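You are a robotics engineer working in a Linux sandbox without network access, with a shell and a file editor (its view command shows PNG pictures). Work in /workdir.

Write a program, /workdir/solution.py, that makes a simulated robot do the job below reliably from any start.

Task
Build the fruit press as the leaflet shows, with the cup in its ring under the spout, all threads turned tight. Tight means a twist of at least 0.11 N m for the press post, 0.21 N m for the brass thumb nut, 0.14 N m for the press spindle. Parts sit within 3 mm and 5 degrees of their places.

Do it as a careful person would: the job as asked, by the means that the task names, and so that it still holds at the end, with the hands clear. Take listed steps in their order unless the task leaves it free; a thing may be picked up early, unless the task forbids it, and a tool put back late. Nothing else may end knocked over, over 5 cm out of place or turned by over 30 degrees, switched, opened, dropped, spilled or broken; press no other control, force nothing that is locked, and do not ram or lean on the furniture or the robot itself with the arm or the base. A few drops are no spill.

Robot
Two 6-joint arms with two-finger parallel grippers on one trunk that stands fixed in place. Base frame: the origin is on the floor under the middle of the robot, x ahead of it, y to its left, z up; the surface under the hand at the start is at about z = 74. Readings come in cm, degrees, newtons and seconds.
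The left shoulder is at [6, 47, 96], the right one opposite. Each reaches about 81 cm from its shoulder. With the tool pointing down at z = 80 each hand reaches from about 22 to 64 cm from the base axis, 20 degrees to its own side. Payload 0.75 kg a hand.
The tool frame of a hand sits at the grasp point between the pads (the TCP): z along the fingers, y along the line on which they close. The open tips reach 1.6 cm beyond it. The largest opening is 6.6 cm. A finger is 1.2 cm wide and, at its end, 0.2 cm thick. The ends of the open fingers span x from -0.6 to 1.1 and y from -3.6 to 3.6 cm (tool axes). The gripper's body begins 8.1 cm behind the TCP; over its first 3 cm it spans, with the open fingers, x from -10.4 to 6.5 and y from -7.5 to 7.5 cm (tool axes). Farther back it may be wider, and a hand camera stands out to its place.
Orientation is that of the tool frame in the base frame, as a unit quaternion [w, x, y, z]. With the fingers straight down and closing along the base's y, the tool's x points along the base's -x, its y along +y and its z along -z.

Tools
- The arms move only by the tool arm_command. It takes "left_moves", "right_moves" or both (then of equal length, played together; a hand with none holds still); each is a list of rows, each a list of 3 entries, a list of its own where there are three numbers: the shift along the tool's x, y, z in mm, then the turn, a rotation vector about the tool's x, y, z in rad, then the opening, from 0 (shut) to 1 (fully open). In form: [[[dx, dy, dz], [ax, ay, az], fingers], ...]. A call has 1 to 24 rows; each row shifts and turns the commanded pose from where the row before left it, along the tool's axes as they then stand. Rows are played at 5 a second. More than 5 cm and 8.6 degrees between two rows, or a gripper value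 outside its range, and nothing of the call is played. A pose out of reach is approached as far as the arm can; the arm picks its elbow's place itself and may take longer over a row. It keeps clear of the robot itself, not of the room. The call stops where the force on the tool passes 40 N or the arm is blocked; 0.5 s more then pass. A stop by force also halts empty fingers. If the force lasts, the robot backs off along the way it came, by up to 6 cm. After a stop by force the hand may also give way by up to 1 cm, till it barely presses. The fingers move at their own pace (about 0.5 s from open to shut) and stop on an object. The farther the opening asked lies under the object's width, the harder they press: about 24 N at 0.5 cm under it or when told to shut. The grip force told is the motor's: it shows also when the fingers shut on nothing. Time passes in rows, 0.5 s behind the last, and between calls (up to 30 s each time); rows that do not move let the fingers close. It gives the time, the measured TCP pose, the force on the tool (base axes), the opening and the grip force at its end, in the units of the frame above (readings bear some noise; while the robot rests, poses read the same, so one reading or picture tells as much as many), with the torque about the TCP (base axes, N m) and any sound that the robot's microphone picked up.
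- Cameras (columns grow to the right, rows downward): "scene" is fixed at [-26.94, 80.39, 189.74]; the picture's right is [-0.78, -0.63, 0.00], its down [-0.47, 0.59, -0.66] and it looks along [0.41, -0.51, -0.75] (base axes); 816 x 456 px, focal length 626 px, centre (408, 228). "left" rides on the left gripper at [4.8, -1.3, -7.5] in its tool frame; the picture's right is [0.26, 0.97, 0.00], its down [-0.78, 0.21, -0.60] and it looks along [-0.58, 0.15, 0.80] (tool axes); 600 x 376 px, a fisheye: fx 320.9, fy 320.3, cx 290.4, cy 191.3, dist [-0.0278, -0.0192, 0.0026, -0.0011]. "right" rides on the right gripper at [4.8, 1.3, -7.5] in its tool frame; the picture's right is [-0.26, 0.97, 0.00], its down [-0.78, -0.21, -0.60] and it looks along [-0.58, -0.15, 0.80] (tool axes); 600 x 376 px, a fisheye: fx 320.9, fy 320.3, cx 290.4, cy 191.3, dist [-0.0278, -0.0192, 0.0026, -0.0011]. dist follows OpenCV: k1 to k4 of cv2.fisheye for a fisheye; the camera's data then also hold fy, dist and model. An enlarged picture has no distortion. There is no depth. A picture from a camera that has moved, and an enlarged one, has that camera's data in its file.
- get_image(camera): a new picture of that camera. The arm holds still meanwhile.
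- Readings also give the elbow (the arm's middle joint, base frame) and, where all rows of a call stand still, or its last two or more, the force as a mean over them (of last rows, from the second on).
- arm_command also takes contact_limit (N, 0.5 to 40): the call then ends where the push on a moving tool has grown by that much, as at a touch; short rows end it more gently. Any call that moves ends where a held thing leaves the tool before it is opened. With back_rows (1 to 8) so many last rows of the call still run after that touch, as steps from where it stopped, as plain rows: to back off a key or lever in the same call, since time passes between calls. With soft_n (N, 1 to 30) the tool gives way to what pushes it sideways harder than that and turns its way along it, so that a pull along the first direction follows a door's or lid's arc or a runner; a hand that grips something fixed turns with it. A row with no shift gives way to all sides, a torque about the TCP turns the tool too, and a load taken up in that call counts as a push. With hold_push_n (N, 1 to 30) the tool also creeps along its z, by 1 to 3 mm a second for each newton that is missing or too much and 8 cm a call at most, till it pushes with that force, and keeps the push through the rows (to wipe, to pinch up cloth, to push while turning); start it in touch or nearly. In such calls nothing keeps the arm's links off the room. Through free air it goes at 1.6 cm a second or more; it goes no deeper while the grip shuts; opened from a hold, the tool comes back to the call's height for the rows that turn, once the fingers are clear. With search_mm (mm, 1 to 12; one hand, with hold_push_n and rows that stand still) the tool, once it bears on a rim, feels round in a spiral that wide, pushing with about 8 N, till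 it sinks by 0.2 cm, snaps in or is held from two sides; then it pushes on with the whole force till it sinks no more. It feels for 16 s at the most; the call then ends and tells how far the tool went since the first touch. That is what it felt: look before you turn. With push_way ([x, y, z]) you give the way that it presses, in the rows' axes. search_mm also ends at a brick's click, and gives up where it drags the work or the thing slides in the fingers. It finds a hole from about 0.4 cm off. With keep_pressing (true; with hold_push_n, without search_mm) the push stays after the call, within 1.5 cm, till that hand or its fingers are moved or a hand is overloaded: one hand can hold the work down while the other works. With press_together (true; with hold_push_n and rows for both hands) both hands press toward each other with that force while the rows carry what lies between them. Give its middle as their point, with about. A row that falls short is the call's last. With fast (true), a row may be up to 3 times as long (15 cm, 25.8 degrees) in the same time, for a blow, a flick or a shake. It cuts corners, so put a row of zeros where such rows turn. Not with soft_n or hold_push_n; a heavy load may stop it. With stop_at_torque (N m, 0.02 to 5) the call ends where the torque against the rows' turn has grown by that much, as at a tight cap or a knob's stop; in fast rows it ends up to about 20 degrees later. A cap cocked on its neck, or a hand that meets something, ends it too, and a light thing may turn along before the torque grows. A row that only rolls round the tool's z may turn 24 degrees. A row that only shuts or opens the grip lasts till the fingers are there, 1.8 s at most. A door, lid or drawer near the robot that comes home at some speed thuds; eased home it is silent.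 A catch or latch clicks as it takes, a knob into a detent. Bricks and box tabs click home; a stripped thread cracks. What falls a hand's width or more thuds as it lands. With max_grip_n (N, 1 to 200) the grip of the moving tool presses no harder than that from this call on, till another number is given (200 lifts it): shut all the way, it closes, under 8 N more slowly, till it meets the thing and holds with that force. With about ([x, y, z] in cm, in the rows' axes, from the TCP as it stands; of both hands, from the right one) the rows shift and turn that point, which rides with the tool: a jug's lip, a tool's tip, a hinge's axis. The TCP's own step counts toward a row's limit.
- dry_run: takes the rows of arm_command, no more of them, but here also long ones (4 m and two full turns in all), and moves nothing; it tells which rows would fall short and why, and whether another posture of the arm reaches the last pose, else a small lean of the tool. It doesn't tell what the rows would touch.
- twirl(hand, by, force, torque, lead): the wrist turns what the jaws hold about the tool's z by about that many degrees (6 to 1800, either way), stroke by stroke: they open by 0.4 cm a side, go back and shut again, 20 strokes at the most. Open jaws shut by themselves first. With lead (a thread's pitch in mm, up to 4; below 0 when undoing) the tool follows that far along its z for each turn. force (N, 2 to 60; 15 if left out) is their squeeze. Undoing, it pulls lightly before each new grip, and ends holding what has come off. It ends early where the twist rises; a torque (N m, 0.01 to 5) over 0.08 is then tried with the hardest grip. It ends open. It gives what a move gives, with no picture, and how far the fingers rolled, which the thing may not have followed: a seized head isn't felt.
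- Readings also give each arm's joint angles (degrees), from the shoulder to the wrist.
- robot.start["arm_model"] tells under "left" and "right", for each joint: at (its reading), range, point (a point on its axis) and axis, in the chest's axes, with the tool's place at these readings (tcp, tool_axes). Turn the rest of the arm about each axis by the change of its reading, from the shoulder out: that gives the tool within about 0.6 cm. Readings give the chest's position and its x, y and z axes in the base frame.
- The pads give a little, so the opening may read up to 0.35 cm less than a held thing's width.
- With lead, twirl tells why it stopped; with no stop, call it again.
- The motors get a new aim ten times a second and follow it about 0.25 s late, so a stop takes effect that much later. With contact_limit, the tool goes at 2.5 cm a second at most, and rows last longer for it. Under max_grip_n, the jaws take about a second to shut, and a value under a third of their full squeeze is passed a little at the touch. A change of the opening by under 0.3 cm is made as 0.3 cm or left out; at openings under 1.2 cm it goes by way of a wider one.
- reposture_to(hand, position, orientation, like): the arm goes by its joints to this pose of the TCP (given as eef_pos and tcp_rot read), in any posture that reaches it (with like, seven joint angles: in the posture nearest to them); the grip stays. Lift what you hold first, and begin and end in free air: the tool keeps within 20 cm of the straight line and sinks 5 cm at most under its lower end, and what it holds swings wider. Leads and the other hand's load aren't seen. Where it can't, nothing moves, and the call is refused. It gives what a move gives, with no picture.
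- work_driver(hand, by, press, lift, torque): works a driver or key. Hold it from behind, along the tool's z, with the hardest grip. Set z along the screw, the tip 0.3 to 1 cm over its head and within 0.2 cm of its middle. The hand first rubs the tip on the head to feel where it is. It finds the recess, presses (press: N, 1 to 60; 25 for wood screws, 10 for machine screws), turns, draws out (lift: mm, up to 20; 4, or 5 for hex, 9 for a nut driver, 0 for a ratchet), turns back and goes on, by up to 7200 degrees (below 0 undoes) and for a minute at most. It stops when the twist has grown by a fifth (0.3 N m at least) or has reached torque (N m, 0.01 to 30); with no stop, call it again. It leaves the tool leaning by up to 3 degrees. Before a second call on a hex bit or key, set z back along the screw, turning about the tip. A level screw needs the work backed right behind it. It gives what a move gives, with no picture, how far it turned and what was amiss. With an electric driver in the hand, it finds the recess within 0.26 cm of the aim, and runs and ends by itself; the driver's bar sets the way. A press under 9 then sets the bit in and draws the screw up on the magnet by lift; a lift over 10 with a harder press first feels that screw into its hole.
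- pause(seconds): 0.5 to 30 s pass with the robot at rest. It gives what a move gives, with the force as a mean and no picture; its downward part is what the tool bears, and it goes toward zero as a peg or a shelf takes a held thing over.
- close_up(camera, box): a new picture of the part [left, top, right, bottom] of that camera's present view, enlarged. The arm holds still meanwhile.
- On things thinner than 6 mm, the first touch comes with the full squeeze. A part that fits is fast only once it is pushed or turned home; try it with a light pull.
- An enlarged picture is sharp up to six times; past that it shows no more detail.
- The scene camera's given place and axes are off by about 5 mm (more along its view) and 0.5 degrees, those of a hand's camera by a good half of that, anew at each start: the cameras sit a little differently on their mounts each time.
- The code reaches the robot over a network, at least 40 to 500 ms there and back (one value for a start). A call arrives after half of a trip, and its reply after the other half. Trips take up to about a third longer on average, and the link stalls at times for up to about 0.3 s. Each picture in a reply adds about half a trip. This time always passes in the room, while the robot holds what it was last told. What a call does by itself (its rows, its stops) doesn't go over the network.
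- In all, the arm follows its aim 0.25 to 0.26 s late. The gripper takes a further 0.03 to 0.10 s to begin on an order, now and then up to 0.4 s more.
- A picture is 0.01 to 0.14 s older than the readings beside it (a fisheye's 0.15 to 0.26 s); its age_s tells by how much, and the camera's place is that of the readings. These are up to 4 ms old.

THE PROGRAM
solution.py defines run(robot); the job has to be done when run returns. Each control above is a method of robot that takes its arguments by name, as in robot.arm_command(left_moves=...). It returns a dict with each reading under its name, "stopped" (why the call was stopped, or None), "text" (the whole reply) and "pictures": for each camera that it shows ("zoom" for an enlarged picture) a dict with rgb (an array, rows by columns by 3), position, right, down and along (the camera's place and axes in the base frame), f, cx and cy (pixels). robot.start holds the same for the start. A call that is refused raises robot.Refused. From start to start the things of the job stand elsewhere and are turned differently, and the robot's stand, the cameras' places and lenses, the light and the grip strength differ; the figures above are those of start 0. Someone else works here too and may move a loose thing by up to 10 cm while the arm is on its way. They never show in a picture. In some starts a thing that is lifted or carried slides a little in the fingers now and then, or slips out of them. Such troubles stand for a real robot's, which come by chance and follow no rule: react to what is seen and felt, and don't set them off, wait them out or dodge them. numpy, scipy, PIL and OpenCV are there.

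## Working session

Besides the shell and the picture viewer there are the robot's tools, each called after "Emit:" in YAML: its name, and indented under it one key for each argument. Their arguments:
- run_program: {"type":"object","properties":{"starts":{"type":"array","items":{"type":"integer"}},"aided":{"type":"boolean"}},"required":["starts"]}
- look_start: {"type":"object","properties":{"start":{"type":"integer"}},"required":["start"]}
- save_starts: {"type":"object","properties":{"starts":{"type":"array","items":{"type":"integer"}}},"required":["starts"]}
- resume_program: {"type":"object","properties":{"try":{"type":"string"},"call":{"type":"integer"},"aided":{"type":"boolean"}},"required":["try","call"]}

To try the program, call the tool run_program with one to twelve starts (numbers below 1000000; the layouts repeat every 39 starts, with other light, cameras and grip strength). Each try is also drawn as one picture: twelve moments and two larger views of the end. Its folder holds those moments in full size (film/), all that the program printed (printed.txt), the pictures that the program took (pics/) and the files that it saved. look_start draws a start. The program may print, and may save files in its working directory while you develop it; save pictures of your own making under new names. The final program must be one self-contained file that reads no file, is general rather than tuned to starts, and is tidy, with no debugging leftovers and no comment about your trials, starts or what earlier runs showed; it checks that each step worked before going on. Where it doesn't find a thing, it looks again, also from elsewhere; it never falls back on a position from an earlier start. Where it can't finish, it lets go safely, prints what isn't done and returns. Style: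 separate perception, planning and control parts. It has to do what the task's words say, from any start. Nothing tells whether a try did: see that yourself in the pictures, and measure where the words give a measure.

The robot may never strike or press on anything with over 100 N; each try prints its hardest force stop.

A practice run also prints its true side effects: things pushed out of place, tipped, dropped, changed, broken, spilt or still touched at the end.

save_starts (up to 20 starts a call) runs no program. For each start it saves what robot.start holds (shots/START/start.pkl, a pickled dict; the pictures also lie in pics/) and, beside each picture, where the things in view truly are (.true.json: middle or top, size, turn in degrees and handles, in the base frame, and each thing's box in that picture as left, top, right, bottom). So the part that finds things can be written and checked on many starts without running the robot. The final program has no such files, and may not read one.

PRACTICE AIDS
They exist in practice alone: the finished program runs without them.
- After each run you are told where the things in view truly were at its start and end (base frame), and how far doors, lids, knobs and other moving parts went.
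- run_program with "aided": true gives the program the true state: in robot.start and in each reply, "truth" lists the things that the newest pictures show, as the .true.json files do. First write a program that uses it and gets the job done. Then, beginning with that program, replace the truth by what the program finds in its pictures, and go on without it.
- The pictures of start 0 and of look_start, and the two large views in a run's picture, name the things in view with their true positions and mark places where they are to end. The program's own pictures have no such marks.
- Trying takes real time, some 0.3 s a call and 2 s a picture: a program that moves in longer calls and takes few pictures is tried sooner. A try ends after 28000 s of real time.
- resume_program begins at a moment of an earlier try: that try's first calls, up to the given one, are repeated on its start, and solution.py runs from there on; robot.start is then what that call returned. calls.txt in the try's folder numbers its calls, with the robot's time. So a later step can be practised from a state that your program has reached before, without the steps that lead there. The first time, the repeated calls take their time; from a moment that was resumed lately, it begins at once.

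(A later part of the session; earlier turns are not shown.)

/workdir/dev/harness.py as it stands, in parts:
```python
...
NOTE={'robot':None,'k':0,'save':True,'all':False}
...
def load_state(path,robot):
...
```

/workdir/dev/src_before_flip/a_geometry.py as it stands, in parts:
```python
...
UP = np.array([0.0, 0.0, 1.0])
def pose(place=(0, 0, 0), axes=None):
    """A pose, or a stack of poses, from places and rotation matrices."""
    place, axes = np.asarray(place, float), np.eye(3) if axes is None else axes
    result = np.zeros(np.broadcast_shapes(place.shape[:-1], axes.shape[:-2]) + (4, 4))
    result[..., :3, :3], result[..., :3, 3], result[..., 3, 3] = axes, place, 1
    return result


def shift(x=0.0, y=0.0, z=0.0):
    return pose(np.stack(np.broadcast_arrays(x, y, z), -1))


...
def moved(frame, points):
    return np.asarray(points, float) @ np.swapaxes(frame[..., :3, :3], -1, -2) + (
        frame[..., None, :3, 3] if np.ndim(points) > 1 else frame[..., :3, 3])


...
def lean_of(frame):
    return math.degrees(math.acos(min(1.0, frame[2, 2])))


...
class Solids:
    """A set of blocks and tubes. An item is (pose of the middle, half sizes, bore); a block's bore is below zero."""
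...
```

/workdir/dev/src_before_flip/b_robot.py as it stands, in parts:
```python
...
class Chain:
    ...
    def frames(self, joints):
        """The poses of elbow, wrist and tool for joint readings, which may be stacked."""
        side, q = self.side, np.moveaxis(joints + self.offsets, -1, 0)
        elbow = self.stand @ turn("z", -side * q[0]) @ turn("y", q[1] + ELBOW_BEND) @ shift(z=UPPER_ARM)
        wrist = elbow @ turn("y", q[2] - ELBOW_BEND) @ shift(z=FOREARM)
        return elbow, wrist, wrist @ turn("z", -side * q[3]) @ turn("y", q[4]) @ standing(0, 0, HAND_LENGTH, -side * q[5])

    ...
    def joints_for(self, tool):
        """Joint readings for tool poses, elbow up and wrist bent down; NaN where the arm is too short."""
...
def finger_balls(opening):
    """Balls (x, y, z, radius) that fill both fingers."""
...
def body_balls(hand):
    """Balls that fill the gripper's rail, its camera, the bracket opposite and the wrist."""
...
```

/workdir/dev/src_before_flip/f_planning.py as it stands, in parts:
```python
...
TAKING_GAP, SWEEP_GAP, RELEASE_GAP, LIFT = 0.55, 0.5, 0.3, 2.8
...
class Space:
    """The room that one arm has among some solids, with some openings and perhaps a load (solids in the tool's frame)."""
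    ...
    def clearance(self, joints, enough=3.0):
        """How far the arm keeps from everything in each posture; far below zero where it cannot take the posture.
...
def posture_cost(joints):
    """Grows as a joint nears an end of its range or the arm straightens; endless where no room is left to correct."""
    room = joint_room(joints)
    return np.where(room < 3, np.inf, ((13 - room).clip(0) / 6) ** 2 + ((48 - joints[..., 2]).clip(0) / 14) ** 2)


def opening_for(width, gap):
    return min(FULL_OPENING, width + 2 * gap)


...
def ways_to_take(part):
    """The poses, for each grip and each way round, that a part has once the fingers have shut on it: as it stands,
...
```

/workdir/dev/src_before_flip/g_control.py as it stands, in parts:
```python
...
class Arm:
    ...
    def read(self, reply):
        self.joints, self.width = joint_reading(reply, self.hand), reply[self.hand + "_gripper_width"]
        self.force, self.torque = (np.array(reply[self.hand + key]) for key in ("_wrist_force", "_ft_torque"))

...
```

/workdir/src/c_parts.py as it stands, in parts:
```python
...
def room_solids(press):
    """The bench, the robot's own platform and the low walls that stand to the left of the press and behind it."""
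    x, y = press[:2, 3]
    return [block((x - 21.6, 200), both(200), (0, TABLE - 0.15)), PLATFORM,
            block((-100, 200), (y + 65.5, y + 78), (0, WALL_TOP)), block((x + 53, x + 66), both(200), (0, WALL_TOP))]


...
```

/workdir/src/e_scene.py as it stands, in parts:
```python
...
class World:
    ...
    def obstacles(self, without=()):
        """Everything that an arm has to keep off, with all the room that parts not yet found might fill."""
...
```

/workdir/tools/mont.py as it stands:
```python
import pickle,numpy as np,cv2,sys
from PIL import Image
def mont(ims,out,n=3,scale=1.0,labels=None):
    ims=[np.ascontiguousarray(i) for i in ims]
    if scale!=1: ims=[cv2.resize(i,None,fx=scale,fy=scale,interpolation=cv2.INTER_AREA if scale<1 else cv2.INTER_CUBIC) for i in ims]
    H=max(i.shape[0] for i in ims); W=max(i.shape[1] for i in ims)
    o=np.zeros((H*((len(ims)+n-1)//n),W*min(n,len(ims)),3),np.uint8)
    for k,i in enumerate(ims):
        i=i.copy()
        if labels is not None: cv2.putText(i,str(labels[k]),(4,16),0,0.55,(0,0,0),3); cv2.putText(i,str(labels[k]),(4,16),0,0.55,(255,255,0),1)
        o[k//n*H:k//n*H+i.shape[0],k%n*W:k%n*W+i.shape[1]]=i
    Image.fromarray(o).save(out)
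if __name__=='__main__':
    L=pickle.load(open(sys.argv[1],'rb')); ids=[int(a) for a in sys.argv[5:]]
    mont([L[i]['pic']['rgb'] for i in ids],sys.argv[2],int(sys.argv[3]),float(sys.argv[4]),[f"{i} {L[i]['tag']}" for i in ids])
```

```bash
cd /workdir && ls runs | grep -E "start(30|69|108|147|186|225)$"; for d in runs/*_start69 runs/*_start147 runs/*_start186 runs/*_start108; do [ -f $d/notes.txt ] && echo $d && grep -E "pick spindle|set down spindle|trouble" $d/notes.txt | head -5; done; sed -n 1,175p src/d_vision.py
```

```text
037_start30
038_start69
040_start30
045_start225
runs/038_start69
[824] trouble no hand can grip the spindle 
[829] trouble no hand can grip the spindle 
[834] trouble no hand can grip the spindle 
[839] trouble no hand can grip the spindle 
[844] trouble no hand can grip the spindle 
# ======================================================================================================================
# Perception: from pictures to poses
# ======================================================================================================================

Fit = namedtuple("Fit", "pose information support seen")


class Picture:
    """A pinhole picture, the pose of its camera, and what is known to stand in the way."""

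    def __init__(self, data):
        self.rgb = data["rgb"]
        self.stated = pose(data["position"], squared_up(np.stack([data["right"], data["down"], data["along"]], 1)))
        self.camera = self.stated
        self.focal, self.centre = data["f"], np.array([data["cx"], data["cy"]]) - 0.5
        self.size = np.array(self.rgb.shape[1::-1])
        self.covered = np.zeros(self.rgb.shape[:2], np.uint8)
        self.hiders = []
        self.light = cv2.GaussianBlur((self.rgb / np.float32(128)) ** np.float32(2.2), (0, 0), 0.8)

    def pixels(self, points):
        """Where points that are given in the camera's frame lie in the picture."""
        return points[..., :2] / points[..., 2:].clip(0.3) * self.focal + self.centre

    def cover(self, corners, margin):
        """Marks the hull of some points, given in the camera's frame, as hiding what lies behind it."""
        hull = cv2.convexHull(self.pixels(corners).clip(-2e4, 2e4).astype(np.int32))
        cv2.fillConvexPoly(self.covered, hull, 1)
        cv2.polylines(self.covered, [hull], True, 1, 2 * max(1, round(margin)))

    def shows(self, frame, points, solids=()):
        """Which points of a part with this pose and these solids can be seen."""
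        local = moved(inv(self.camera) @ frame, points)
        pixels = self.pixels(local)
        shown = (local[:, 2] > 1) & (pixels > 4).all(1) & (pixels < self.size - 5).all(1)
        shown[shown] = self.covered[pixels[shown, 1].astype(int), pixels[shown, 0].astype(int)] == 0
        obstacles = placed(frame, solids) + self.hiders
        if obstacles and shown.any():
            shown[shown] = ~Solids(obstacles).hide(self.camera[:3, 3], moved(frame, points[shown]))
        return shown

    def colours(self):
        """How well each pixel passes for each colour that the parts have, from 0 to 255."""
        rgb = cv2.GaussianBlur(self.rgb, (0, 0), 1.0).astype(np.float32) + 4
        ratios = np.log(rgb[..., :2] / rgb[..., 1:])
        grey = (np.abs(ratios).max(2) < 0.2) & (rgb[..., 1] > 70) & (self.covered == 0)
        bench = np.median(rgb[grey], 0) if grey.sum() > 500 else np.full(3, 130.0)
        red, green, blue = np.moveaxis(np.log(rgb / bench), 2, 0)

        def above(value, low, high):
            return ((value - low) / (high - low)).clip(0, 1).astype(np.float32)

        warm, reddish = above(red - blue, 0.2, 0.4), above(red - 3 * green + 2 * blue, -0.2, 0.1)
        bright = above(np.maximum(red, green), -0.65, -0.4)
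        shares = {"red": warm * reddish, "wood": warm * (1 - reddish), "plain": 1 - warm, "light": bright,
                  "brass": warm * above(2 * green - red - blue, 0.17, 0.35),
                  "metal": (1 - warm) * above(cv2.dilate(green, np.ones((3, 3))), -0.45, -0.05),
                  "dark": (1 - warm) * (1 - bright), "paper": above(red - blue, 0.04, 0.1) * above(blue, -0.6, -0.4)}
        return {name: (255 * share).astype(np.uint8) for name, share in shares.items()}

    def profiles(self, pixels, normals, signs, steps):
        """Along the normal of each pixel: how steeply the light changes, and the contrast where that peaks."""
        profile = 0
        for aside in (-1.5, 0, 1.5):
            at = (pixels + aside * normals[:, ::-1] * [1, -1])[:, None] + normals[:, None] * steps[:, None]
            profile = profile + cv2.remap(self.light, at.astype(np.float32), None, cv2.INTER_LINEAR,
                                          borderMode=cv2.BORDER_REPLICATE) / 3
        slope = np.gradient(profile, steps[1] - steps[0], axis=1)
        strength = np.where(signs[:, None] * slope[..., 0] < 0, 0, norm(slope, axis=2))
        peak = np.zeros(strength.shape, bool)
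        peak[:, 1:-1] = (strength[:, 1:-1] >= strength[:, 2:]) & (strength[:, 1:-1] >= strength[:, :-2])
        return strength, peak * strength / np.sqrt(profile.mean(2) + 0.02) * 64

    def edges_across(self, pixels, normals, signs, reach):
        """For each pixel the offset along its normal to the likeliest edge within reach, and that edge's contrast."""
        steps = np.arange(-reach - 0.5, reach + 0.51, 0.5)
        strength, contrast = self.profiles(pixels, normals, signs, steps)
        best = (np.sqrt(contrast) * np.exp(-0.8 * (steps / reach) ** 2)).argmax(1).clip(1, len(steps) - 2)
        before, at, after = (strength[np.arange(len(pixels)), best + k] for k in (-1, 0, 1))
        offsets = steps[best] + (0.25 * (before - after) / np.minimum(before - 2 * at + after, -1e-6)).clip(-0.5, 0.5)
        return offsets, contrast[np.arange(len(pixels)), best]


def sureness(contrast):
    return ((contrast - 2) / 6).clip(0, 1)


def projected(pictures, shape, frame):
    """The visible edges of a posed shape: for each picture their pixels, normals and signs, and for all of them
    how they move along their normals with a twist of the shape."""
    outlines, rates = [], [np.zeros((0, 6))]
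    for picture in pictures:
        view = inv(picture.camera) @ frame
        points, ways, signs = shape.outline(inv(view)[:3, 3])
        shown = picture.shows(frame, points, shape.solids)
        if shown.any():
            points, local = points[shown], moved(view, points[shown])
            pixels = picture.pixels(local)
            along = picture.pixels(local + 0.01 * ways[shown] @ view[:3, :3].T) - pixels
            normals = along[:, ::-1] * [1, -1] / (norm(along, axis=1, keepdims=True) + 1e-12)
            pull = np.c_[normals, -(normals * local[:, :2]).sum(1) / local[:, 2]] * picture.focal / local[:, 2:] @ view[:3, :3]
            outlines.append((picture, pixels, normals, signs[shown]))
            rates.append(np.c_[pull, np.cross(points, pull)])
    return outlines, np.vstack(rates)


def likely_twists(pictures, shape, guess, doubt, count):
    """Draws twists of a guessed pose from their covariance and breeds those that put most edges on the pictures'."""
    outlines, rates = projected(pictures, shape, guess)
    if len(rates) < 8:
        return [np.zeros(6)]
    scatter = math.sqrt(np.einsum("ni,ij,nj->n", rates, doubt, rates).mean())
    reach, random = int(min(150, 4 * scatter + 6)), np.random.default_rng(0)
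    merit = np.vstack([np.sqrt(sureness(picture.profiles(*outline, np.arange(-reach, reach + 1.0))[1]))
                       for picture, *outline in outlines]).astype(np.float32)
    chosen = random.permutation(len(rates))[:220]
    rates, merit = rates[chosen], merit[chosen]
    prior, metric = inv(doubt), rates.T @ rates / len(rates)
    twists = np.vstack([np.zeros(6), 1.3 * random.multivariate_normal(np.zeros(6), doubt, 3000)])
    for blur in np.geomspace(max(2.0, scatter / 3.5), 1.5, 4):
        soft = np.max([np.roll(merit, k, 1) * (1 - (k / (1.8 * blur)) ** 2) for k in range(-int(1.8 * blur), int(1.8 * blur) + 1)], 0)
        soft -= 0.7 * soft.mean(1, keepdims=True)
        columns = (twists @ rates.T + reach + 0.5).astype(int).clip(0, 2 * reach)
        scores = soft[np.arange(len(rates)), columns].mean(1) - np.einsum("ni,ij,nj->n", twists, prior, twists) / 250
        best = twists[np.argsort(-scores)[:60]]
        steps = random.multivariate_normal(np.zeros(6), inv(4 * prior + 10 * metric / blur ** 2), (24, len(best)))
        twists = np.vstack([best, *(best + steps)])
    distinct = [best[0]]
    for twist in best:
        if len(distinct) < count and all((twist - other) @ metric @ (twist - other) > 6 for other in distinct):
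            distinct.append(twist)
    return distinct


def refine(pictures, shape, guess, prior, frame):
    """Moves a shape from a pose that is nearly right till its edges lie on the pictures'."""
    for reach in (6, 4.5, 3.5, 2.5, 2):
        outlines, rates = projected(pictures, shape, frame)
        if not outlines:
            return Fit(frame, np.zeros((6, 6)), 0.0, 0)
        offsets, contrast = np.hstack([picture.edges_across(*outline, reach) for picture, *outline in outlines])
        twist, known = np.zeros(6), to_twist(inv(guess) @ frame)
        for width in (0.7, 0.45, 0.3):
            trust = sureness(contrast) / (1 + ((offsets - rates @ twist) / (width * reach)) ** 2) ** 2 / (0.45 * reach) ** 2
            information = rates.T @ (rates * trust[:, None])
            twist = np.linalg.solve(information + prior, rates.T @ (trust * offsets) - prior @ known)
        frame = frame @ from_twist(twist)
    agreeing = np.sqrt(sureness(contrast)) * np.exp(-0.5 * ((offsets - rates @ twist) / 0.8) ** 2)
    return Fit(frame, information, agreeing.mean(), len(offsets))


def fit_shape(pictures, shape, guess, doubt):
    """The pose in which a shape agrees best with some pictures, given a guess and the covariance of its twist."""
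    prior = inv(doubt)

    def merit(fit):
        twist = to_twist(inv(guess) @ fit.pose)
        return fit.support - twist @ prior @ twist / 250

    fits = []
    for twist in likely_twists(pictures, shape, guess, doubt, 3):
        if not fits or max(fit.support for fit in fits) < 0.8:
            fits.append(refine(pictures, shape, guess, prior, guess @ from_twist(twist)))
    return max(fits, key=merit)


def colour_shares(picture, shape, frame, slack=0):
    """For each colour of a posed shape, the share of its visible spots that have it, within some pixels."""
    points, shares = np.array([point for _, point in shape.spots]), {}
    pixels = picture.pixels(moved(inv(picture.camera) @ frame, points)).round().astype(int)
    for (colour, _), (x, y), shown in zip(shape.spots, pixels, picture.shows(frame, points)):
        if shown:
            patch = picture.colours[colour][max(0, y - slack):y + slack + 1, max(0, x - slack):x + slack + 1]
            shares.setdefault(colour, []).append(patch.max() / 255)
```

```bash
cd /workdir && export OMP_NUM_THREADS=1 OPENBLAS_NUM_THREADS=1; grep -E "pick spindle|set down spindle|trouble|closed spindle" runs/040_start30/notes.txt runs/037_start30/notes.txt | head; cat > dev/t121.py <<'EOF'
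exec(open('/workdir/dev/lib.py').read())
NOTE['save']=False
job=load_state(glob.glob('runs/045_start225/state/101_*')[0],None); W=job.world
p=W.spindle; shape=p.shape; p.pose=shift(z=.38)@p.pose
names=[('room',s) for s in room_solids(W.press)]+[(q.name,s) for q in W.parts if q is not p for s in q.solids]
hand='left'; chain=W.calibration.chains[hand]
rows=[]
for wi,way in enumerate(ways_to_take(p)):
    tools=way.frames@np.array([g.tool for g in shape.grips])[:,None]
    postures=[chain.joints_for(tools@shift(z=-b)) for b in (0,2,5)]
    ends=[postures[0],postures[2],chain.joints_for(pose(LIFT*UP)@tools)]
    pc=np.max([posture_cost(j) for j in ends],0)
    for k,t in zip(*np.nonzero(np.isfinite(pc))):
        g=shape.grips[k]
        sp=Space(chain,W.obstacles([p]),[opening_for(g.width,x) for x in (0,way.gap)])
        cl=sp.clearance(np.array([j[k,t] for j in postures]),0.6)
        rows.append((cl.min(),pc[k,t],wi,k,t,180-lean_of(tools[k,t]),postures[0][k,t],cl,moved(g.tool,(.3,0,1.15)),tools[k,t],g,way))
rows.sort(key=lambda r:-r[0])
for r in rows[:10]:
    print('  cl %.2f pc %.1f way %d k %d t %d tilt %.0f'%r[:6],r[6].round(0),r[7].round(2),r[8].round(1),'y',r[9][:3,1].round(2))
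    T=r[9]; out=[]
    for nm,balls in (('finger',finger_balls(opening_for(r[10].width,r[11].gap))),('body',body_balls(hand)+[0,0,0,.2])):
        for n,s in names:
            c=Solids([s]).clearance(moved(T,balls[:,:3])[:,None],balls[:,3:4],1) if 0 else np.array([Solids([s]).clearance(moved(T,b[None,:3])[None],b[3:4],1)[0] for b in balls])
            if c.min()<0.2: out.append((nm,n,s[1].round(1),c.min().round(2),balls[c.argmin()].round(1)))
    for o in out: print('      ',*o)
EOF
python dev/t121.py
```

```text
runs/040_start30/notes.txt:[80] pick spindle left cost=20.37 gap=0.84 width=1.00 at=[3.07 0.13 8.2 ] tilt=39.20
runs/040_start30/notes.txt:[85] closed spindle width=0.93 wanted=1.00 error=[-0.08 -0.01  0.04  0.15 -0.03 -0.28] grip=31.80
runs/040_start30/notes.txt:[86] set down spindle at=[-9.17 21.29  0.65]
runs/040_start30/notes.txt:[898] pick spindle left cost=2.40 gap=0.55 width=1.40 at=[-0.04  0.14  5.43] tilt=5.94
runs/040_start30/notes.txt:[904] closed spindle width=1.26 wanted=1.40 error=[ 0.11  0.09  0.01 -0.29  0.14 -0.05] grip=32.40
runs/037_start30/notes.txt:[346] trouble the hoop does not go in 
runs/037_start30/notes.txt:[403] trouble the hoop does not go in 
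runs/037_start30/notes.txt:[460] trouble the hoop does not go in 
runs/037_start30/notes.txt:[468] trouble there is no place to set the hoop down 
runs/037_start30/notes.txt:[468] trouble there is no place to set the hoop down 
  cl -0.16 pc 2.4 way 2 k 689 t 1 tilt 40 [22. 66. 46. 29. 33. 38.] [-0.16  0.6   0.6 ] [ 3.  -0.   8.1] y [-0.43  0.65 -0.63]
       finger room [ 85.2 200.   36.9] -0.16 [0.8 1.3 1.5 0.1]
  cl -0.25 pc 1.5 way 4 k 689 t 1 tilt 40 [24. 64. 50. 17. 27. 57.] [-0.25 -0.    0.22] [ 3.  -0.   8.1] y [-0.53  0.57 -0.63]
       finger room [ 85.2 200.   36.9] -0.25 [0.8 1.5 1.5 0.1]
       body stave 1 [0.5 1.4 4.8] 0.17 [  0.    0.  -19.5   3.8]
  cl -0.29 pc 2.3 way 6 k 688 t 1 tilt 39 [22. 66. 46. 26. 32. 55.] [-0.29  0.35  0.6 ] [ 3.  -0.   8.1] y [-0.6   0.49 -0.63]
       finger room [ 85.2 200.   36.9] -0.29 [-0.2  1.6  1.5  0.1]
  cl -0.54 pc 2.5 way 1 k 832 t 0 tilt 54 [16. 67. 51. 67. 52. -9.] [-0.54 -0.37  0.6 ] [3.  0.  8.1] y [-0.19  0.56 -0.81]
       finger base [12.9 13.4  0.6] 0.19 [ 1.2  1.9 -1.1  0.5]
       body base [0.9 1.9 0.9] 0.0 [ 5.4 -1.3 -8.4  1.5]
       body base [0.9 1.9 0.9] -0.08 [ 5.4 -1.3 -8.4  1.5]
       body base [12.9 13.4  0.6] -0.3 [-0.8  6.4 -8.8  1.8]
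       body stave 1 [0.5 1.4 4.8] -0.54 [ 5.4 -1.3 -8.4  1.5]
  cl -0.71 pc 2.7 way 4 k 808 t 0 tilt 44 [18. 67. 45. 51. 54. 26.] [-0.71 -0.47  0.27] [3.  0.  8.1] y [-0.53  0.57 -0.63]
       finger base [8.8 8.8 1. ] -0.71 [ 1.8  2.8 -4.7  1. ]
       finger base [8.8 8.8 0.3] -0.71 [ 1.8  2.8 -4.7  1. ]
       body base [8.8 8.8 1. ] 0.19 [ 0.8  4.6 -8.8  1.8]
  cl -0.72 pc 2.7 way 1 k 690 t 1 tilt 42 [21. 67. 46. 39. 33. 13.] [-0.72  0.6   0.57] [ 3.  -0.   8.1] y [-0.18  0.76 -0.63]
       finger room [ 85.2 200.   36.9] -0.22 [0.8 1.3 1.5 0.1]
       body base [8.8 8.8 1. ] -0.72 [ 5.4 -1.3 -8.4  1.5]
  cl -0.83 pc 1.1 way 5 k 766 t 0 tilt 23 [29. 63. 43.  6. 51. 16.] [-0.83 -0.52  0.3 ] [3.  0.  8.1] y [ 0.19  0.97 -0.17]
       finger base [8.8 8.8 1. ] -0.67 [ 1.8 -2.9 -4.7  1. ]
       finger base [8.8 8.8 0.3] -0.15 [ 1.6 -2.7 -3.4  0.8]
       body stave 1 [0.5 1.4 4.8] -0.2 [  0.    0.  -15.    3.9]
  cl -0.83 pc 1.6 way 2 k 809 t 0 tilt 41 [20. 65. 48. 47. 50. 22.] [-0.78 -0.6  -0.83] [3.  0.  8.1] y [-0.43  0.65 -0.63]
       finger base [8.8 8.8 1. ] -0.78 [ 1.8  2.7 -4.7  1. ]
       finger base [8.8 8.8 0.3] -0.78 [ 1.8  2.7 -4.7  1. ]
       body base [8.8 8.8 1. ] 0.15 [ 0.8  4.6 -8.8  1.8]
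  cl -0.86 pc 1.4 way 0 k 690 t 1 tilt 42 [23. 64. 52. 29. 25. 30.] [-0.86  0.37  0.6 ] [ 3.  -0.   8.1] y [-0.31  0.71 -0.63]
       finger room [ 85.2 200.   36.9] -0.13 [0.8 1.2 1.5 0.1]
       body base [8.8 8.8 1. ] -0.86 [ 5.4 -1.3 -8.4  1.5]
  cl -0.86 pc 1.2 way 1 k 788 t 0 tilt 26 [25. 63. 44. 20. 51. 26.] [-0.86 -0.66  0.21] [3.  0.  8.1] y [-0.16  0.9  -0.41]
       finger base [8.8 8.8 1. ] -0.82 [ 1.8  2.7 -4.7  1. ]
       finger base [8.8 8.8 0.3] -0.75 [ 1.8  2.7 -4.7  1. ]
       body stave 1 [0.5 1.4 4.8] -0.27 [  0.    0.  -15.    3.9]
```

```bash
cd /workdir; cat runs/045_start204/printed.txt | tail -12 | cut -c1-400; n=$(grep -n trouble runs/045_start204/notes.txt | head -1 | cut -d: -f1); sed -n "$((n-12)),$((n+45))p" runs/045_start204/notes.txt | cut -c1-170
```

```text
 FAIL leftnut 679 Again: the nut 1 has to be found again: it no longer lies where it did.

 FAIL leftnut 687 Again: the nut 1 has to be found again: it no longer lies where it did.

 FAIL leftnut 695 Again: the nut 1 has to be found again: it no longer lies where it did.

 FAIL leftnut 703 Again: the nut 1 has to be found again: it no longer lies where it did.

 FAIL leftnut 711 Not done, since the nut 1 has to be found again: it no longer lies where it did: left nut, right nut, spindle, cup.

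calls 715 cpu 81
[657] side view merit=21.36 stay=True sight=[-19.85   9.62  13.94] across=0.75
[658] anchor left support=0.67 seen=690 err=[-0.06 -0.04  0.02 -0.08  0.16 -0.07]
[659] anchor right support=0.60 seen=410 err=[ 0.08  0.08  0.01  0.1  -0.06 -0.03]
[659] measure yoke left support=0.86 seen=317 err=[ 0.1  -0.09  0.03 -0.08 -0.05 -0.12]
[659] measure yoke right support=0.86 seen=317 err=[ 0.1  -0.09  0.03 -0.08 -0.05 -0.12]
[659] placed yoke off=[ 0.1  -0.09  0.03 -0.08 -0.05 -0.12] at=[ 0.09  0.1  18.21] yaw=89.88
[659] DONE yoke 
[659] pick nut 1 right cost=1.59 gap=0.55 width=3.00 at=[-0.08  0.    1.11] tilt=54.69
[662] locate post rack support=0.88 colour=1 seen=195 err=[-0.04 -0.06 -0.22  0.17  0.3   0.61]
[662] locate nut 1 support=0.94 colour=1 seen=50 err=[-0.02 -0.02 -0.   -0.08  0.    0.  ]
[664] approach 0 off=0.14 miss=[ 0.11 -0.05  0.06] force=[0.9 0.9 4.2]
[665] closed nut 1 width=2.90 wanted=3.00 error=[-0.09  0.09  0.03 -0.33 -0.72  0.04] grip=33.10
[666] trouble the nut 1 has left the fingers 
[675] search nut 1 supports=[0.38 0.69 0.68 0.74 0.23 0.4 ]
[675] found at=[ 42.66 -25.09  76.68] yaw=-0.05 lean=1.67
[679] measure nut 1 right support=0.38 seen=82 err=[-0.03  0.04  0.18 -1.42 -5.91  0.04]
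[679] measure nut 1 right support=0.38 seen=82 err=[-0.03  0.04  0.18 -1.42 -5.91  0.04]
[679] trouble the nut 1 has to be found again: it no longer lies where it did 
[683] search nut 1 supports=[0.7  0.74 0.7  0.72 0.33 0.48]
[683] found at=[ 42.48 -24.98  76.56] yaw=78.66 lean=0.65
[687] measure nut 1 right support=0.43 seen=76 err=[-0.04 -0.13  0.02 -2.59  3.85 -0.03]
[687] measure nut 1 right support=0.43 seen=76 err=[-0.04 -0.13  0.02 -2.59  3.85 -0.03]
[687] trouble the nut 1 has to be found again: it no longer lies where it did 
[691] search nut 1 supports=[0.7  0.69 0.69 0.73 0.25 0.33]
[691] found at=[ 42.36 -24.81  76.66] yaw=0.42 lean=9.42
[695] measure nut 1 right support=0.42 seen=82 err=[ 0.12 -0.13 -0.07 -7.12 -1.62  0.03]
[695] measure nut 1 right support=0.42 seen=82 err=[ 0.12 -0.13 -0.07 -7.12 -1.62  0.03]
[695] trouble the nut 1 has to be found again: it no longer lies where it did 
[699] search nut 1 supports=[0.74 0.76 0.74 0.78 0.3  0.36]
[699] found at=[ 42.36 -24.74  76.63] yaw=0.10 lean=6.98
[703] measure nut 1 right support=0.44 seen=82 err=[ 0.15 -0.18 -0.08 -5.06 -3.71  0.13]
[703] measure nut 1 right support=0.44 seen=82 err=[ 0.15 -0.18 -0.08 -5.06 -3.71  0.13]
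[703] trouble the nut 1 has to be found again: it no longer lies where it did 
[707] search nut 1 supports=[0.71 0.73 0.68 0.7  0.32 0.45]
[707] found at=[ 42.51 -24.96  76.53] yaw=78.66 lean=0.61
[711] measure nut 1 right support=0.51 seen=82 err=[ 0.01  0.05  0.24  2.04 -1.73 -0.02]
[711] measure nut 1 right support=0.51 seen=82 err=[ 0.01  0.05  0.24  2.04 -1.73 -0.02]
[711] measure nut 1 right support=0.45 seen=82 err=[-0.05 -0.05  0.01 -1.98  1.9   0.01]
[711] measure nut 1 right support=0.45 seen=82 err=[-0.05 -0.05  0.01 -1.98  1.9   0.01]
```

```bash
cd /workdir && cat runs/045_start209/printed.txt | tail -14 | cut -c1-300; n=$(grep -n trouble runs/045_start209/notes.txt | head -1 | cut -d: -f1); sed -n "$((n-10)),$((n+40))p" runs/045_start209/notes.txt | cut -c1-170; cat src/g_control.py
```

```text
survey 149; s54 37; s18 26;  STOP 120 held thing left tool; ; 
 FAIL s-18 120 Again: the stave 2 has left the fingers.
 STOP 141 held thing left tool; ; 
 FAIL s-18 141 Again: the stave 2 has left the fingers.
 HEARD 181 thud; 
 FAIL s-18 187 Again: the stave 2 has to be found again: it is no longer where it was.

 FAIL s-18 199 Again: no hand can grip the stave 2.

 FAIL s-18 203 Again: the stave 2 has to be found again: it no longer lies where it did.

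 FAIL s-18 211 Not done, since no hand can grip the stave 2: stave at -18 degrees, stave at -54 degrees, stave at -90 degrees, stave at -126 degrees, stave at -162 degrees, stave at 162 degrees, stave at 126 degrees, stave at 90 degrees, hoop, ram, left post, right post, yoke, left nut, right nut, s

calls 216 cpu 62
[113] measure stave 6 left support=0.88 seen=116 err=[-0.03  0.03 -0.    0.04  0.01  0.07]
[113] measure stave 6 right support=0.88 seen=116 err=[-0.03  0.03 -0.    0.04  0.01  0.07]
[113] placed stave 6 off=[-0.03  0.03 -0.    0.04  0.01  0.07] at=[5.58 1.85 5.68] yaw=18.07
[113] DONE s18 
[113] pick stave 2 left cost=3.75 gap=0.55 width=2.90 at=[-0.23  0.    9.54] tilt=50.07
[115] locate stave rack support=0.92 colour=1 seen=210 err=[-0.04  0.14 -0.04  0.1   0.03 -0.  ]
[115] locate stave 2 support=0.87 colour=1 seen=32 err=[-0.    0.06  0.01  0.33  0.17 -0.99]
[117] approach 0 off=0.44 miss=[-0.15  0.07 -0.41] force=[-1.7  0.4  1.5]
[118] approach 1 off=0.07 miss=[ 0.04 -0.03  0.04] force=[0.  0.2 0.6]
[119] closed stave 2 width=2.80 wanted=2.90 error=[-0.05  0.03 -0.01 -0.38 -0.05  0.11] grip=28.80
[120] trouble the stave 2 has left the fingers 
[129] search stave 2 supports=[0.74 0.81 0.66 0.79 0.65 0.74]
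[129] found at=[60.29 27.67 74.78] yaw=86.50 lean=0.43
[133] measure stave 2 left support=0.83 seen=144 err=[ 0.07  0.07  0.13  0.09 -0.45 -0.64]
[133] measure stave 2 left support=0.83 seen=144 err=[ 0.07  0.07  0.13  0.09 -0.45 -0.64]
[133] measure stave 2 left support=0.83 seen=144 err=[-0. -0.  0. -0.  0. -0.]
[133] measure stave 2 left support=0.83 seen=144 err=[-0. -0.  0. -0.  0. -0.]
[133] pick stave 2 left cost=3.75 gap=0.55 width=2.90 at=[-0.23  0.    9.54] tilt=49.97
[135] locate stave 2 support=0.89 colour=1 seen=35 err=[-0.03  0.09 -0.15  0.5   0.07 -1.2 ]
[137] approach 0 off=0.15 miss=[-0.06  0.13 -0.01] force=[0.4 0.8 1.7]
[138] closed stave 2 width=2.80 wanted=2.90 error=[ 0.09 -0.07 -0.09 -0.27 -0.01 -0.01] grip=28.80
[139] lifted rise=[-0.06 -0.18  2.81] force=[ 1.7 -0.9 -3.2]
[139] seat stave at -18 degrees cost=1.37 seat=1
[139] side view merit=22.17 stay=False sight=[  0.53 -25.92  19.09] across=0.76
[141] trouble the stave 2 has left the fingers 
[150] search stave 2 supports=[0.05 0.47 0.52 0.79 0.72 0.64]
[150] found at=[60.29 19.84 76.82] yaw=53.99 lean=97.22
[154] measure stave 2 left support=0.52 seen=66 err=[ 0.28  0.01  0.82 -1.24  3.12 -4.38]
[154] measure stave 2 left support=0.52 seen=66 err=[ 0.28  0.01  0.82 -1.24  3.12 -4.38]
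[154] measure stave 2 left support=0.52 seen=66 err=[-0.01 -0.   -0.   -0.14  0.37 -0.05]
[154] measure stave 2 left support=0.52 seen=66 err=[-0.01 -0.   -0.   -0.14  0.37 -0.05]
[154] pick stave 2 left cost=4.87 gap=0.55 width=2.90 at=[0.23 0.   9.54] tilt=29.31
[156] locate stave 2 support=0.42 colour=1 seen=47 err=[-0.17 -0.15  0.27  0.31  0.25  0.36]
[158] approach 0 off=0.10 miss=[-0.08 -0.02 -0.06] force=[-6.4  1.5  1. ]
[159] closed stave 2 width=2.80 wanted=2.90 error=[ 0.01 -0.07  0.07  0.15 -0.03  0.07] grip=29.30
[160] lifted rise=[-0.05 -0.12  2.72] force=[ 0.5 -0.4 -2.4]
[160] seat stave at -18 degrees cost=1.49 seat=1
[160] side view merit=32.58 stay=True sight=[  0.74 -25.71  19.69] across=0.75
[163] anchor left support=0.83 seen=55 err=[ 0.04 -0.01  0.   -0.02 -0.03 -0.01]
[164] anchor right support=0.83 seen=275 err=[ 0.07 -0.01  0.06  0.05 -0.22 -0.04]
[164] measure stave 2 left support=0.42 seen=129 err=[-0.08  0.2   0.01  1.8   0.27  0.74]
[164] measure stave 2 right support=0.42 seen=129 err=[-0.08  0.2   0.01  1.8   0.27  0.74]
[164] seat stave at -18 degrees cost=1.49 seat=1
[164] side view merit=32.59 stay=True sight=[  0.76 -25.7   19.67] across=0.75
[166] anchor left support=0.82 seen=51 err=[ 0.03 -0.01 -0.01 -0.02 -0.03  0.02]
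[167] anchor right support=0.81 seen=347 err=[ 0.05 -0.02  0.02 -0.02 -0.11  0.  ]
[167] measure stave 2 left support=0.39 seen=125 err=[-0.05  0.08  0.02  0.93 -0.02  0.56]
[167] measure stave 2 right support=0.39 seen=125 err=[-0.05  0.08  0.02  0.93 -0.02  0.56]
[167] seat stave at -18 degrees cost=1.49 seat=1
[167] side view merit=13.68 stay=False sight=[  3.27 -20.62  12.14] across=0.77
[170] anchor left support=0.84 seen=49 err=[ 0.04 -0.   -0.01 -0.02 -0.04  0.02]
# ======================================================================================================================
# Control
# ======================================================================================================================

# The torque (N cm) that bends each joint by a degree: under a light load, and in a hard push.
JOINT_STIFFNESS = np.array([140, 140, 140, 17.5, 17.5, 17.5])
PUSH_STIFFNESS = np.array([120, 400, 400, 110, 200, 17.5])


def tool_reading(reply, hand):
    w, *axis = reply[hand + "_tcp_rot"]
    return from_twist([*reply[hand + "_eef_pos"], *(np.array(axis) / norm(axis) * 2 * math.atan2(norm(axis), w))])


def joint_reading(reply, hand):
    """The joint readings, sharpened with the finer reading of the tool's pose."""
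    joints = np.delete(reply[hand + "_joint angles"], 2).astype(float)
    weights = np.array([1 / 0.01] * 3 + [1 / 0.002] * 3)
    rates = DRAWN[hand].jacobian(joints) * weights[:, None]
    error = to_twist(inv(DRAWN[hand].tool(joints)) @ tool_reading(reply, hand)) * weights
    return joints + np.linalg.solve(rates.T @ rates + np.eye(6) / 0.1 ** 2, rates.T @ error)


def usual_trail(hand, joints, load=0.0):
    """By how much the joints trail their commands when falling (first row) and rising, through friction, the arm's
    weight and that of a load (N)."""
    tools = DRAWN[hand].tool(joints + np.degrees(0.001) * np.eye(7, 6, -1))
    own, outer = ((heights[1:] - heights[0]) / 0.001 for heights in ((tools @ shift(z=z))[:, 2, 3] for z in (-10, 1)))
    friction = [0.16, 0.05, 0.31, 0.18, 0.18, 0.2] + np.abs(own) * [0, 0.015, 0.005, 0.009, 0, 0]
    return own * [0, 0.0224, 0.0141, 0.052, 0.03, 0] + load * outer / JOINT_STIFFNESS + np.outer([-1, 1], friction)


def resampled(path, stations, marks):
    return np.stack([np.interp(marks, stations, angles) for angles in path.T], 1)


class Slipped(Stuck):
    """A load has left the fingers, last seen at some pose."""

    def __init__(self, part, frame):
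        super().__init__(f"the {part.name} has left the fingers")
        self.part, self.frame = part, frame


class Arm:
    """Moves one arm along joint paths.

    Friction makes each joint trail its command, so the command leads it by what it has trailed in that direction."""

    JUMP = np.array([0.13, 0.2, 0.25, 0.45, 0.33, 0.4])
    ROW_GRAIN = np.array([0.01] * 3 + [0.0001] * 3)

    def __init__(self, robot, chain, arms):
        self.robot, self.chain, self.hand, self.arms = robot, chain, chain.hand, arms
        self.extra_trail, self.rising = np.zeros((2, 6)), np.zeros(6, int)
        self.opening = self.sent_opening = FULL_OPENING
        self.load = self.in_tool = self.load_width = self.stopped = None
        self.in_step, self.bias = False, np.eye(4)
        self.read(robot.start)
        self.sent = tool_reading(robot.start, self.hand)

    def read(self, reply):
        self.joints, self.width = joint_reading(reply, self.hand), reply[self.hand + "_gripper_width"]
        self.force, self.torque = (np.array(reply[self.hand + key]) for key in ("_wrist_force", "_ft_torque"))

    def _take(self, reply):
        """Takes in the readings of both arms, since one that rests still creeps and may lose its load."""
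        self.stopped = reply.get("stopped")
        for arm in self.arms.values():
            arm.read(reply)
        for arm in self.arms.values():
            if arm.load and arm.width < arm.load_width - 0.6:
                slipped, arm.load = Slipped(arm.load, arm.load_pose), None
                raise slipped

    @property
    def tool(self):
        return self.chain.tool(self.joints)

    @property
    def eye(self):
        return self.chain.camera(self.joints)[:3, 3]

    @property
    def solids(self):
        return self.chain.solids(self.joints, self.width)

    @property
    def load_pose(self):
        return self.tool @ self.in_tool

    @property
    def grip(self):
        return Grip(inv(self.in_tool), self.load_width, 0)

    @property
    def load_solids(self):
        return placed(self.load_pose, self.load.shape.solids) if self.load else []

    def _trail(self, joints):
        return usual_trail(self.hand, joints, self.load.shape.weight if self.load else 0) + self.extra_trail

    def get_in_step(self):
        """Rows are steps from the robot's commanded pose, which is only known after it was given in full."""
        command = self.joints + self._trail(self.joints).mean(0)
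        tool = DRAWN[self.hand].tool(command)
        try:
            reply = self.robot.reposture_to(hand=self.hand, position=tool[:3, 3].tolist(), orientation=quaternion_of(tool),
                                            like=np.insert(command, 2, 0).tolist())
        except self.robot.Refused:
            return
        self.sent, self.in_step = tool, True
        self._take(reply)

    def _play(self, commands, **options):
        """Sends commanded joint angles as rows, after one that waits for the fingers if their opening is new."""
        sent, rows = self.sent, []
        for tool in [sent] * (self.opening != self.sent_opening) + list(DRAWN[self.hand].tool(commands)):
            far, turned = gap_between(sent, tool)
            for pieces in range(1 + int(max(far / 4.9, turned / 8.5)), 0, -1):
                step = np.round(to_twist(inv(sent) @ tool) / pieces / self.ROW_GRAIN) * self.ROW_GRAIN
                sent = sent @ from_twist(step)
                rows.append(([(10 * step[:3]).tolist(), step[3:].tolist(), min(1.0, self.opening / FULL_OPENING)], sent))
        for first in range(0, len(rows), 24):
            moves, ends = zip(*rows[first:first + 24])
            reply = self.robot.arm_command(**{self.hand + "_moves": list(moves)}, **options)
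            self.sent, self.sent_opening = ends[-1], self.opening
            fell_short = "out of reach" in reply["text"]
            if reply.get("stopped") or fell_short:
                self.sent, self.in_step = tool_reading(reply, self.hand), False
            self._take(reply)
            if self.stopped:
                return
            if fell_short:
                note("fell short")
                self.get_in_step()
                return

    @property
    def _command(self):
        command = DRAWN[self.hand].joints_for(self.sent)
        return self.joints if np.isnan(command).any() else self.joints + wrapped(command - self.joints)

    def _commands(self, postures):
        """The commands that bring the joints to each posture in turn."""
        commands, reached = [self._command], self.joints.copy()
        for goal in postures:
            going = np.abs(goal - reached) > 0.15 * self.JUMP
            self.rising[going], reached[going] = (goal > reached)[going], goal[going]
            commands.append(np.where(going, reached + self._trail(reached)[self.rising, range(6)], commands[-1]))
        return np.array(commands[1:])

    def _learn(self, before):
        """Takes note of how far the joints trail after a move through free air."""
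        surprise = self._command - self.joints - self._trail(self.joints)[self.rising, range(6)]
        slid = (2 * self.rising - 1) * (self.joints - before) > 0.8 * self.JUMP
        self.extra_trail[self.rising, range(6)] += 0.1 * surprise.clip(-1, 1) * slid

    def follow(self, path, pace=1.0, free=True, **options):
        """Runs along a joint path, starting and ending gently. Tells whether it got to the end."""
        pieces = 1 + int(np.abs(np.diff(path, axis=0)).max() / 6)
        path = resampled(path, np.arange(len(path)), np.linspace(0, len(path) - 1, (len(path) - 1) * pieces + 1))
        far, turned = gap_between(*(self.chain.tool(part) for part in (path[:-1], path[1:])))
        run = np.r_[0, np.cumsum(np.max([far / 3.2, turned / 6.2, np.abs(np.diff(path, axis=0)).max(1) / 9], 0))] / pace
        legs = max(1, math.ceil(run[-1] / 19))
        ramp = np.ones(1)
        while ramp.sum() < run[-1] / legs:
            ramp = np.minimum(1, 0.3 * np.minimum(np.arange(len(ramp) + 1), np.arange(len(ramp), -1, -1)) + 0.3)
        for leg in range(legs):
            marks = (leg + np.cumsum(ramp) / ramp.sum()) * run[-1] / legs
            before = self.joints
            self._play(self._commands(resampled(path, run, marks)), **options)
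            if self.stopped:
                return False
            if free and self.in_step:
                self._learn(before)
        return True

    def _postures(self, tools):
        postures = self.chain.joints_for(tools)
        if not joint_room(postures).min() > -4 or np.abs(np.diff([self.joints, *postures], axis=0)).max() > 90:
            raise Stuck(f"the way is out of the {self.hand} arm's reach")
        return postures

    def trace(self, tools, pace=0.4, free=True, **options):
        """Takes the tool through a series of poses."""
        return self.follow(np.vstack([self.joints, self._postures(tools)]), pace, free, **options)

    def line(self, goal, pace=0.4, free=True, **options):
        far, turned = gap_between(self.tool, goal)
        return self.trace(between(self.tool, goal, np.linspace(0, 1, 2 + int(far + turned / 3))[1:]), pace, free, **options)

    def venture(self, tools, pace, free=True):
        """Takes the tool through a series of poses, as far as the joints allow."""
        path = np.vstack([self.joints, self.chain.joints_for(tools)])
        able = (joint_room(path) > min(0, joint_room(self.joints) - 0.5)) & (np.abs(path - self.joints).max(1) < 120)
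        able = np.minimum.accumulate(able)
        if able.sum() > 1:
            self.follow(path[able], pace, free)

    def withdraw(self, distance, pace):
        """Draws the hand back along its fingers."""
        self.venture(self.tool @ shift(z=-np.linspace(0, distance, 11)[1:]), pace)

    def approach(self, goal, back, points, within, tries=6, loose=(0, 0, 0), sunk=np.inf):
        """Slides the tool to a goal from a shift back, till points that ride with it land within some distance of
        their places, not counting a loose direction, or have sunk so far against it. Tells how far off they are.

        A sticking joint cannot creep, so each correction takes a new run-up."""
        loose, aim = np.array(loose, float), goal
        for attempt in range(tries):
            shares = [1, 1, 0.65, 0.3, 0] if attempt else [1, 0.65, 0.3, 0]
            self._play(self._commands(self._postures(pose(np.outer(shares, back)) @ aim)))
            short = loose @ (self.tool - goal)[:3, 3]
            landed = pose(-short * loose) @ self.tool
            misses = moved(landed, points) - moved(goal, points)
            off = norm(misses - np.outer(misses @ loose, loose), axis=1).max()
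            note("approach", attempt, off=off, miss=(moved(self.tool, points) - moved(goal, points)).mean(0), force=self.force)
            if off < within or -short > sunk or self.stopped or attempt == tries - 1:
                break
            aim = aim @ from_twist(0.55 * to_twist(inv(landed) @ goal))
        self.bias = inv(goal) @ aim
        return off

    def relax(self):
        """Takes the push off whatever the tool leans on, leaving the joints where they are."""
        self._play((self.joints + self._trail(self.joints).mean(0))[None])

    def push(self, point, force, posture):
        """From a posture, leans on something with a point of the tool, with about some force, by bending the soft joints."""
        places = moved(self.chain.tool(posture + np.degrees(0.001) * np.eye(7, 6, -1)), point)
        torques, trail = (places[1:] - places[0]) @ force / 0.001, self._trail(posture)
        command = posture + trail.mean(0) + np.ptp(trail, axis=0) / 2 * np.tanh(torques / JOINT_STIFFNESS / 0.3)
        self._play(np.linspace(self._command, command + torques / PUSH_STIFFNESS, 5)[1:])

    def open_to(self, opening, **options):
        self.opening, self.sent_opening = opening, None
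        self._play(np.zeros((0, 6)), **options)
```

```bash
cd /workdir && ls runs/045_start204/show | tail -22; ls runs/045_start209/show | tail -32; cat tools/mont.py
```

```text
0637_measure_post1_right.jpg
0639_locate_yoke.jpg
0648_anchor_left.jpg
0649_anchor_right.jpg
0649_measure_yoke_left.jpg
0649_measure_yoke_right.jpg
0658_anchor_left.jpg
0659_anchor_right.jpg
0659_measure_yoke_left.jpg
0659_measure_yoke_right.jpg
0662_locate_nut1.jpg
0662_locate_postrack.jpg
0675_found.jpg
0679_measure_nut1_right.jpg
0683_found.jpg
0687_measure_nut1_right.jpg
0691_found.jpg
0695_measure_nut1_right.jpg
0699_found.jpg
0703_measure_nut1_right.jpg
0707_found.jpg
0711_measure_nut1_right.jpg
0113_measure_stave6_left.jpg
0113_measure_stave6_right.jpg
0115_locate_stave2.jpg
0115_locate_staverack.jpg
0129_found.jpg
0133_measure_stave2_left.jpg
0135_locate_stave2.jpg
0150_found.jpg
0154_measure_stave2_left.jpg
0156_locate_stave2.jpg
0163_anchor_left.jpg
0164_anchor_right.jpg
0164_measure_stave2_left.jpg
0164_measure_stave2_right.jpg
0166_anchor_left.jpg
0167_anchor_right.jpg
0167_measure_stave2_left.jpg
0167_measure_stave2_right.jpg
0170_anchor_left.jpg
0171_anchor_right.jpg
0171_measure_stave2_left.jpg
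0171_measure_stave2_right.jpg
0174_anchor_left.jpg
0175_anchor_right.jpg
0175_measure_stave2_left.jpg
0175_measure_stave2_right.jpg
0187_locate_stave2.jpg
0194_found.jpg
0199_measure_stave2_right.jpg
0203_measure_stave2_right.jpg
0207_found.jpg
0211_measure_stave2_right.jpg
import pickle,numpy as np,cv2,sys
from PIL import Image
def mont(ims,out,n=3,scale=1.0,labels=None):
    ims=[np.ascontiguousarray(i) for i in ims]
    if scale!=1: ims=[cv2.resize(i,None,fx=scale,fy=scale,interpolation=cv2.INTER_AREA if scale<1 else cv2.INTER_CUBIC) for i in ims]
    H=max(i.shape[0] for i in ims); W=max(i.shape[1] for i in ims)
    o=np.zeros((H*((len(ims)+n-1)//n),W*min(n,len(ims)),3),np.uint8)
    for k,i in enumerate(ims):
        i=i.copy()
        if labels is not None: cv2.putText(i,str(labels[k]),(4,16),0,0.55,(0,0,0),3); cv2.putText(i,str(labels[k]),(4,16),0,0.55,(255,255,0),1)
        o[k//n*H:k//n*H+i.shape[0],k%n*W:k%n*W+i.shape[1]]=i
    Image.fromarray(o).save(out)
if __name__=='__main__':
    L=pickle.load(open(sys.argv[1],'rb')); ids=[int(a) for a in sys.argv[5:]]
    mont([L[i]['pic']['rgb'] for i in ids],sys.argv[2],int(sys.argv[3]),float(sys.argv[4]),[f"{i} {L[i]['tag']}" for i in ids])
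```

```bash
cd /workdir && cat > dev/mj.py <<'EOF'
import sys,glob,cv2; sys.path.insert(0,'/workdir/tools'); from mont import mont
run,n,sc=sys.argv[1],int(sys.argv[2]),float(sys.argv[3]); fs=[f for a in sys.argv[4:] for f in sorted(glob.glob(f'/workdir/runs/{run}/show/{a}*'))]
mont([cv2.imread(f)[...,::-1] for f in fs],'/tmp/m.png',n,sc,[f.split('/')[-1][:-4] for f in fs])
EOF
python dev/mj.py 045_start204 3 0.7 0662_locate_nut 0675 0679 0687 0699 0711; cp /tmp/m.png /tmp/m1.png; python dev/mj.py 045_start209 4 0.6 0115_locate_stave2 0129 0150 0154 0156 0164_m 0175_measure_stave2_r 0187 0194 0199 0211
```

```text
(no output)
```

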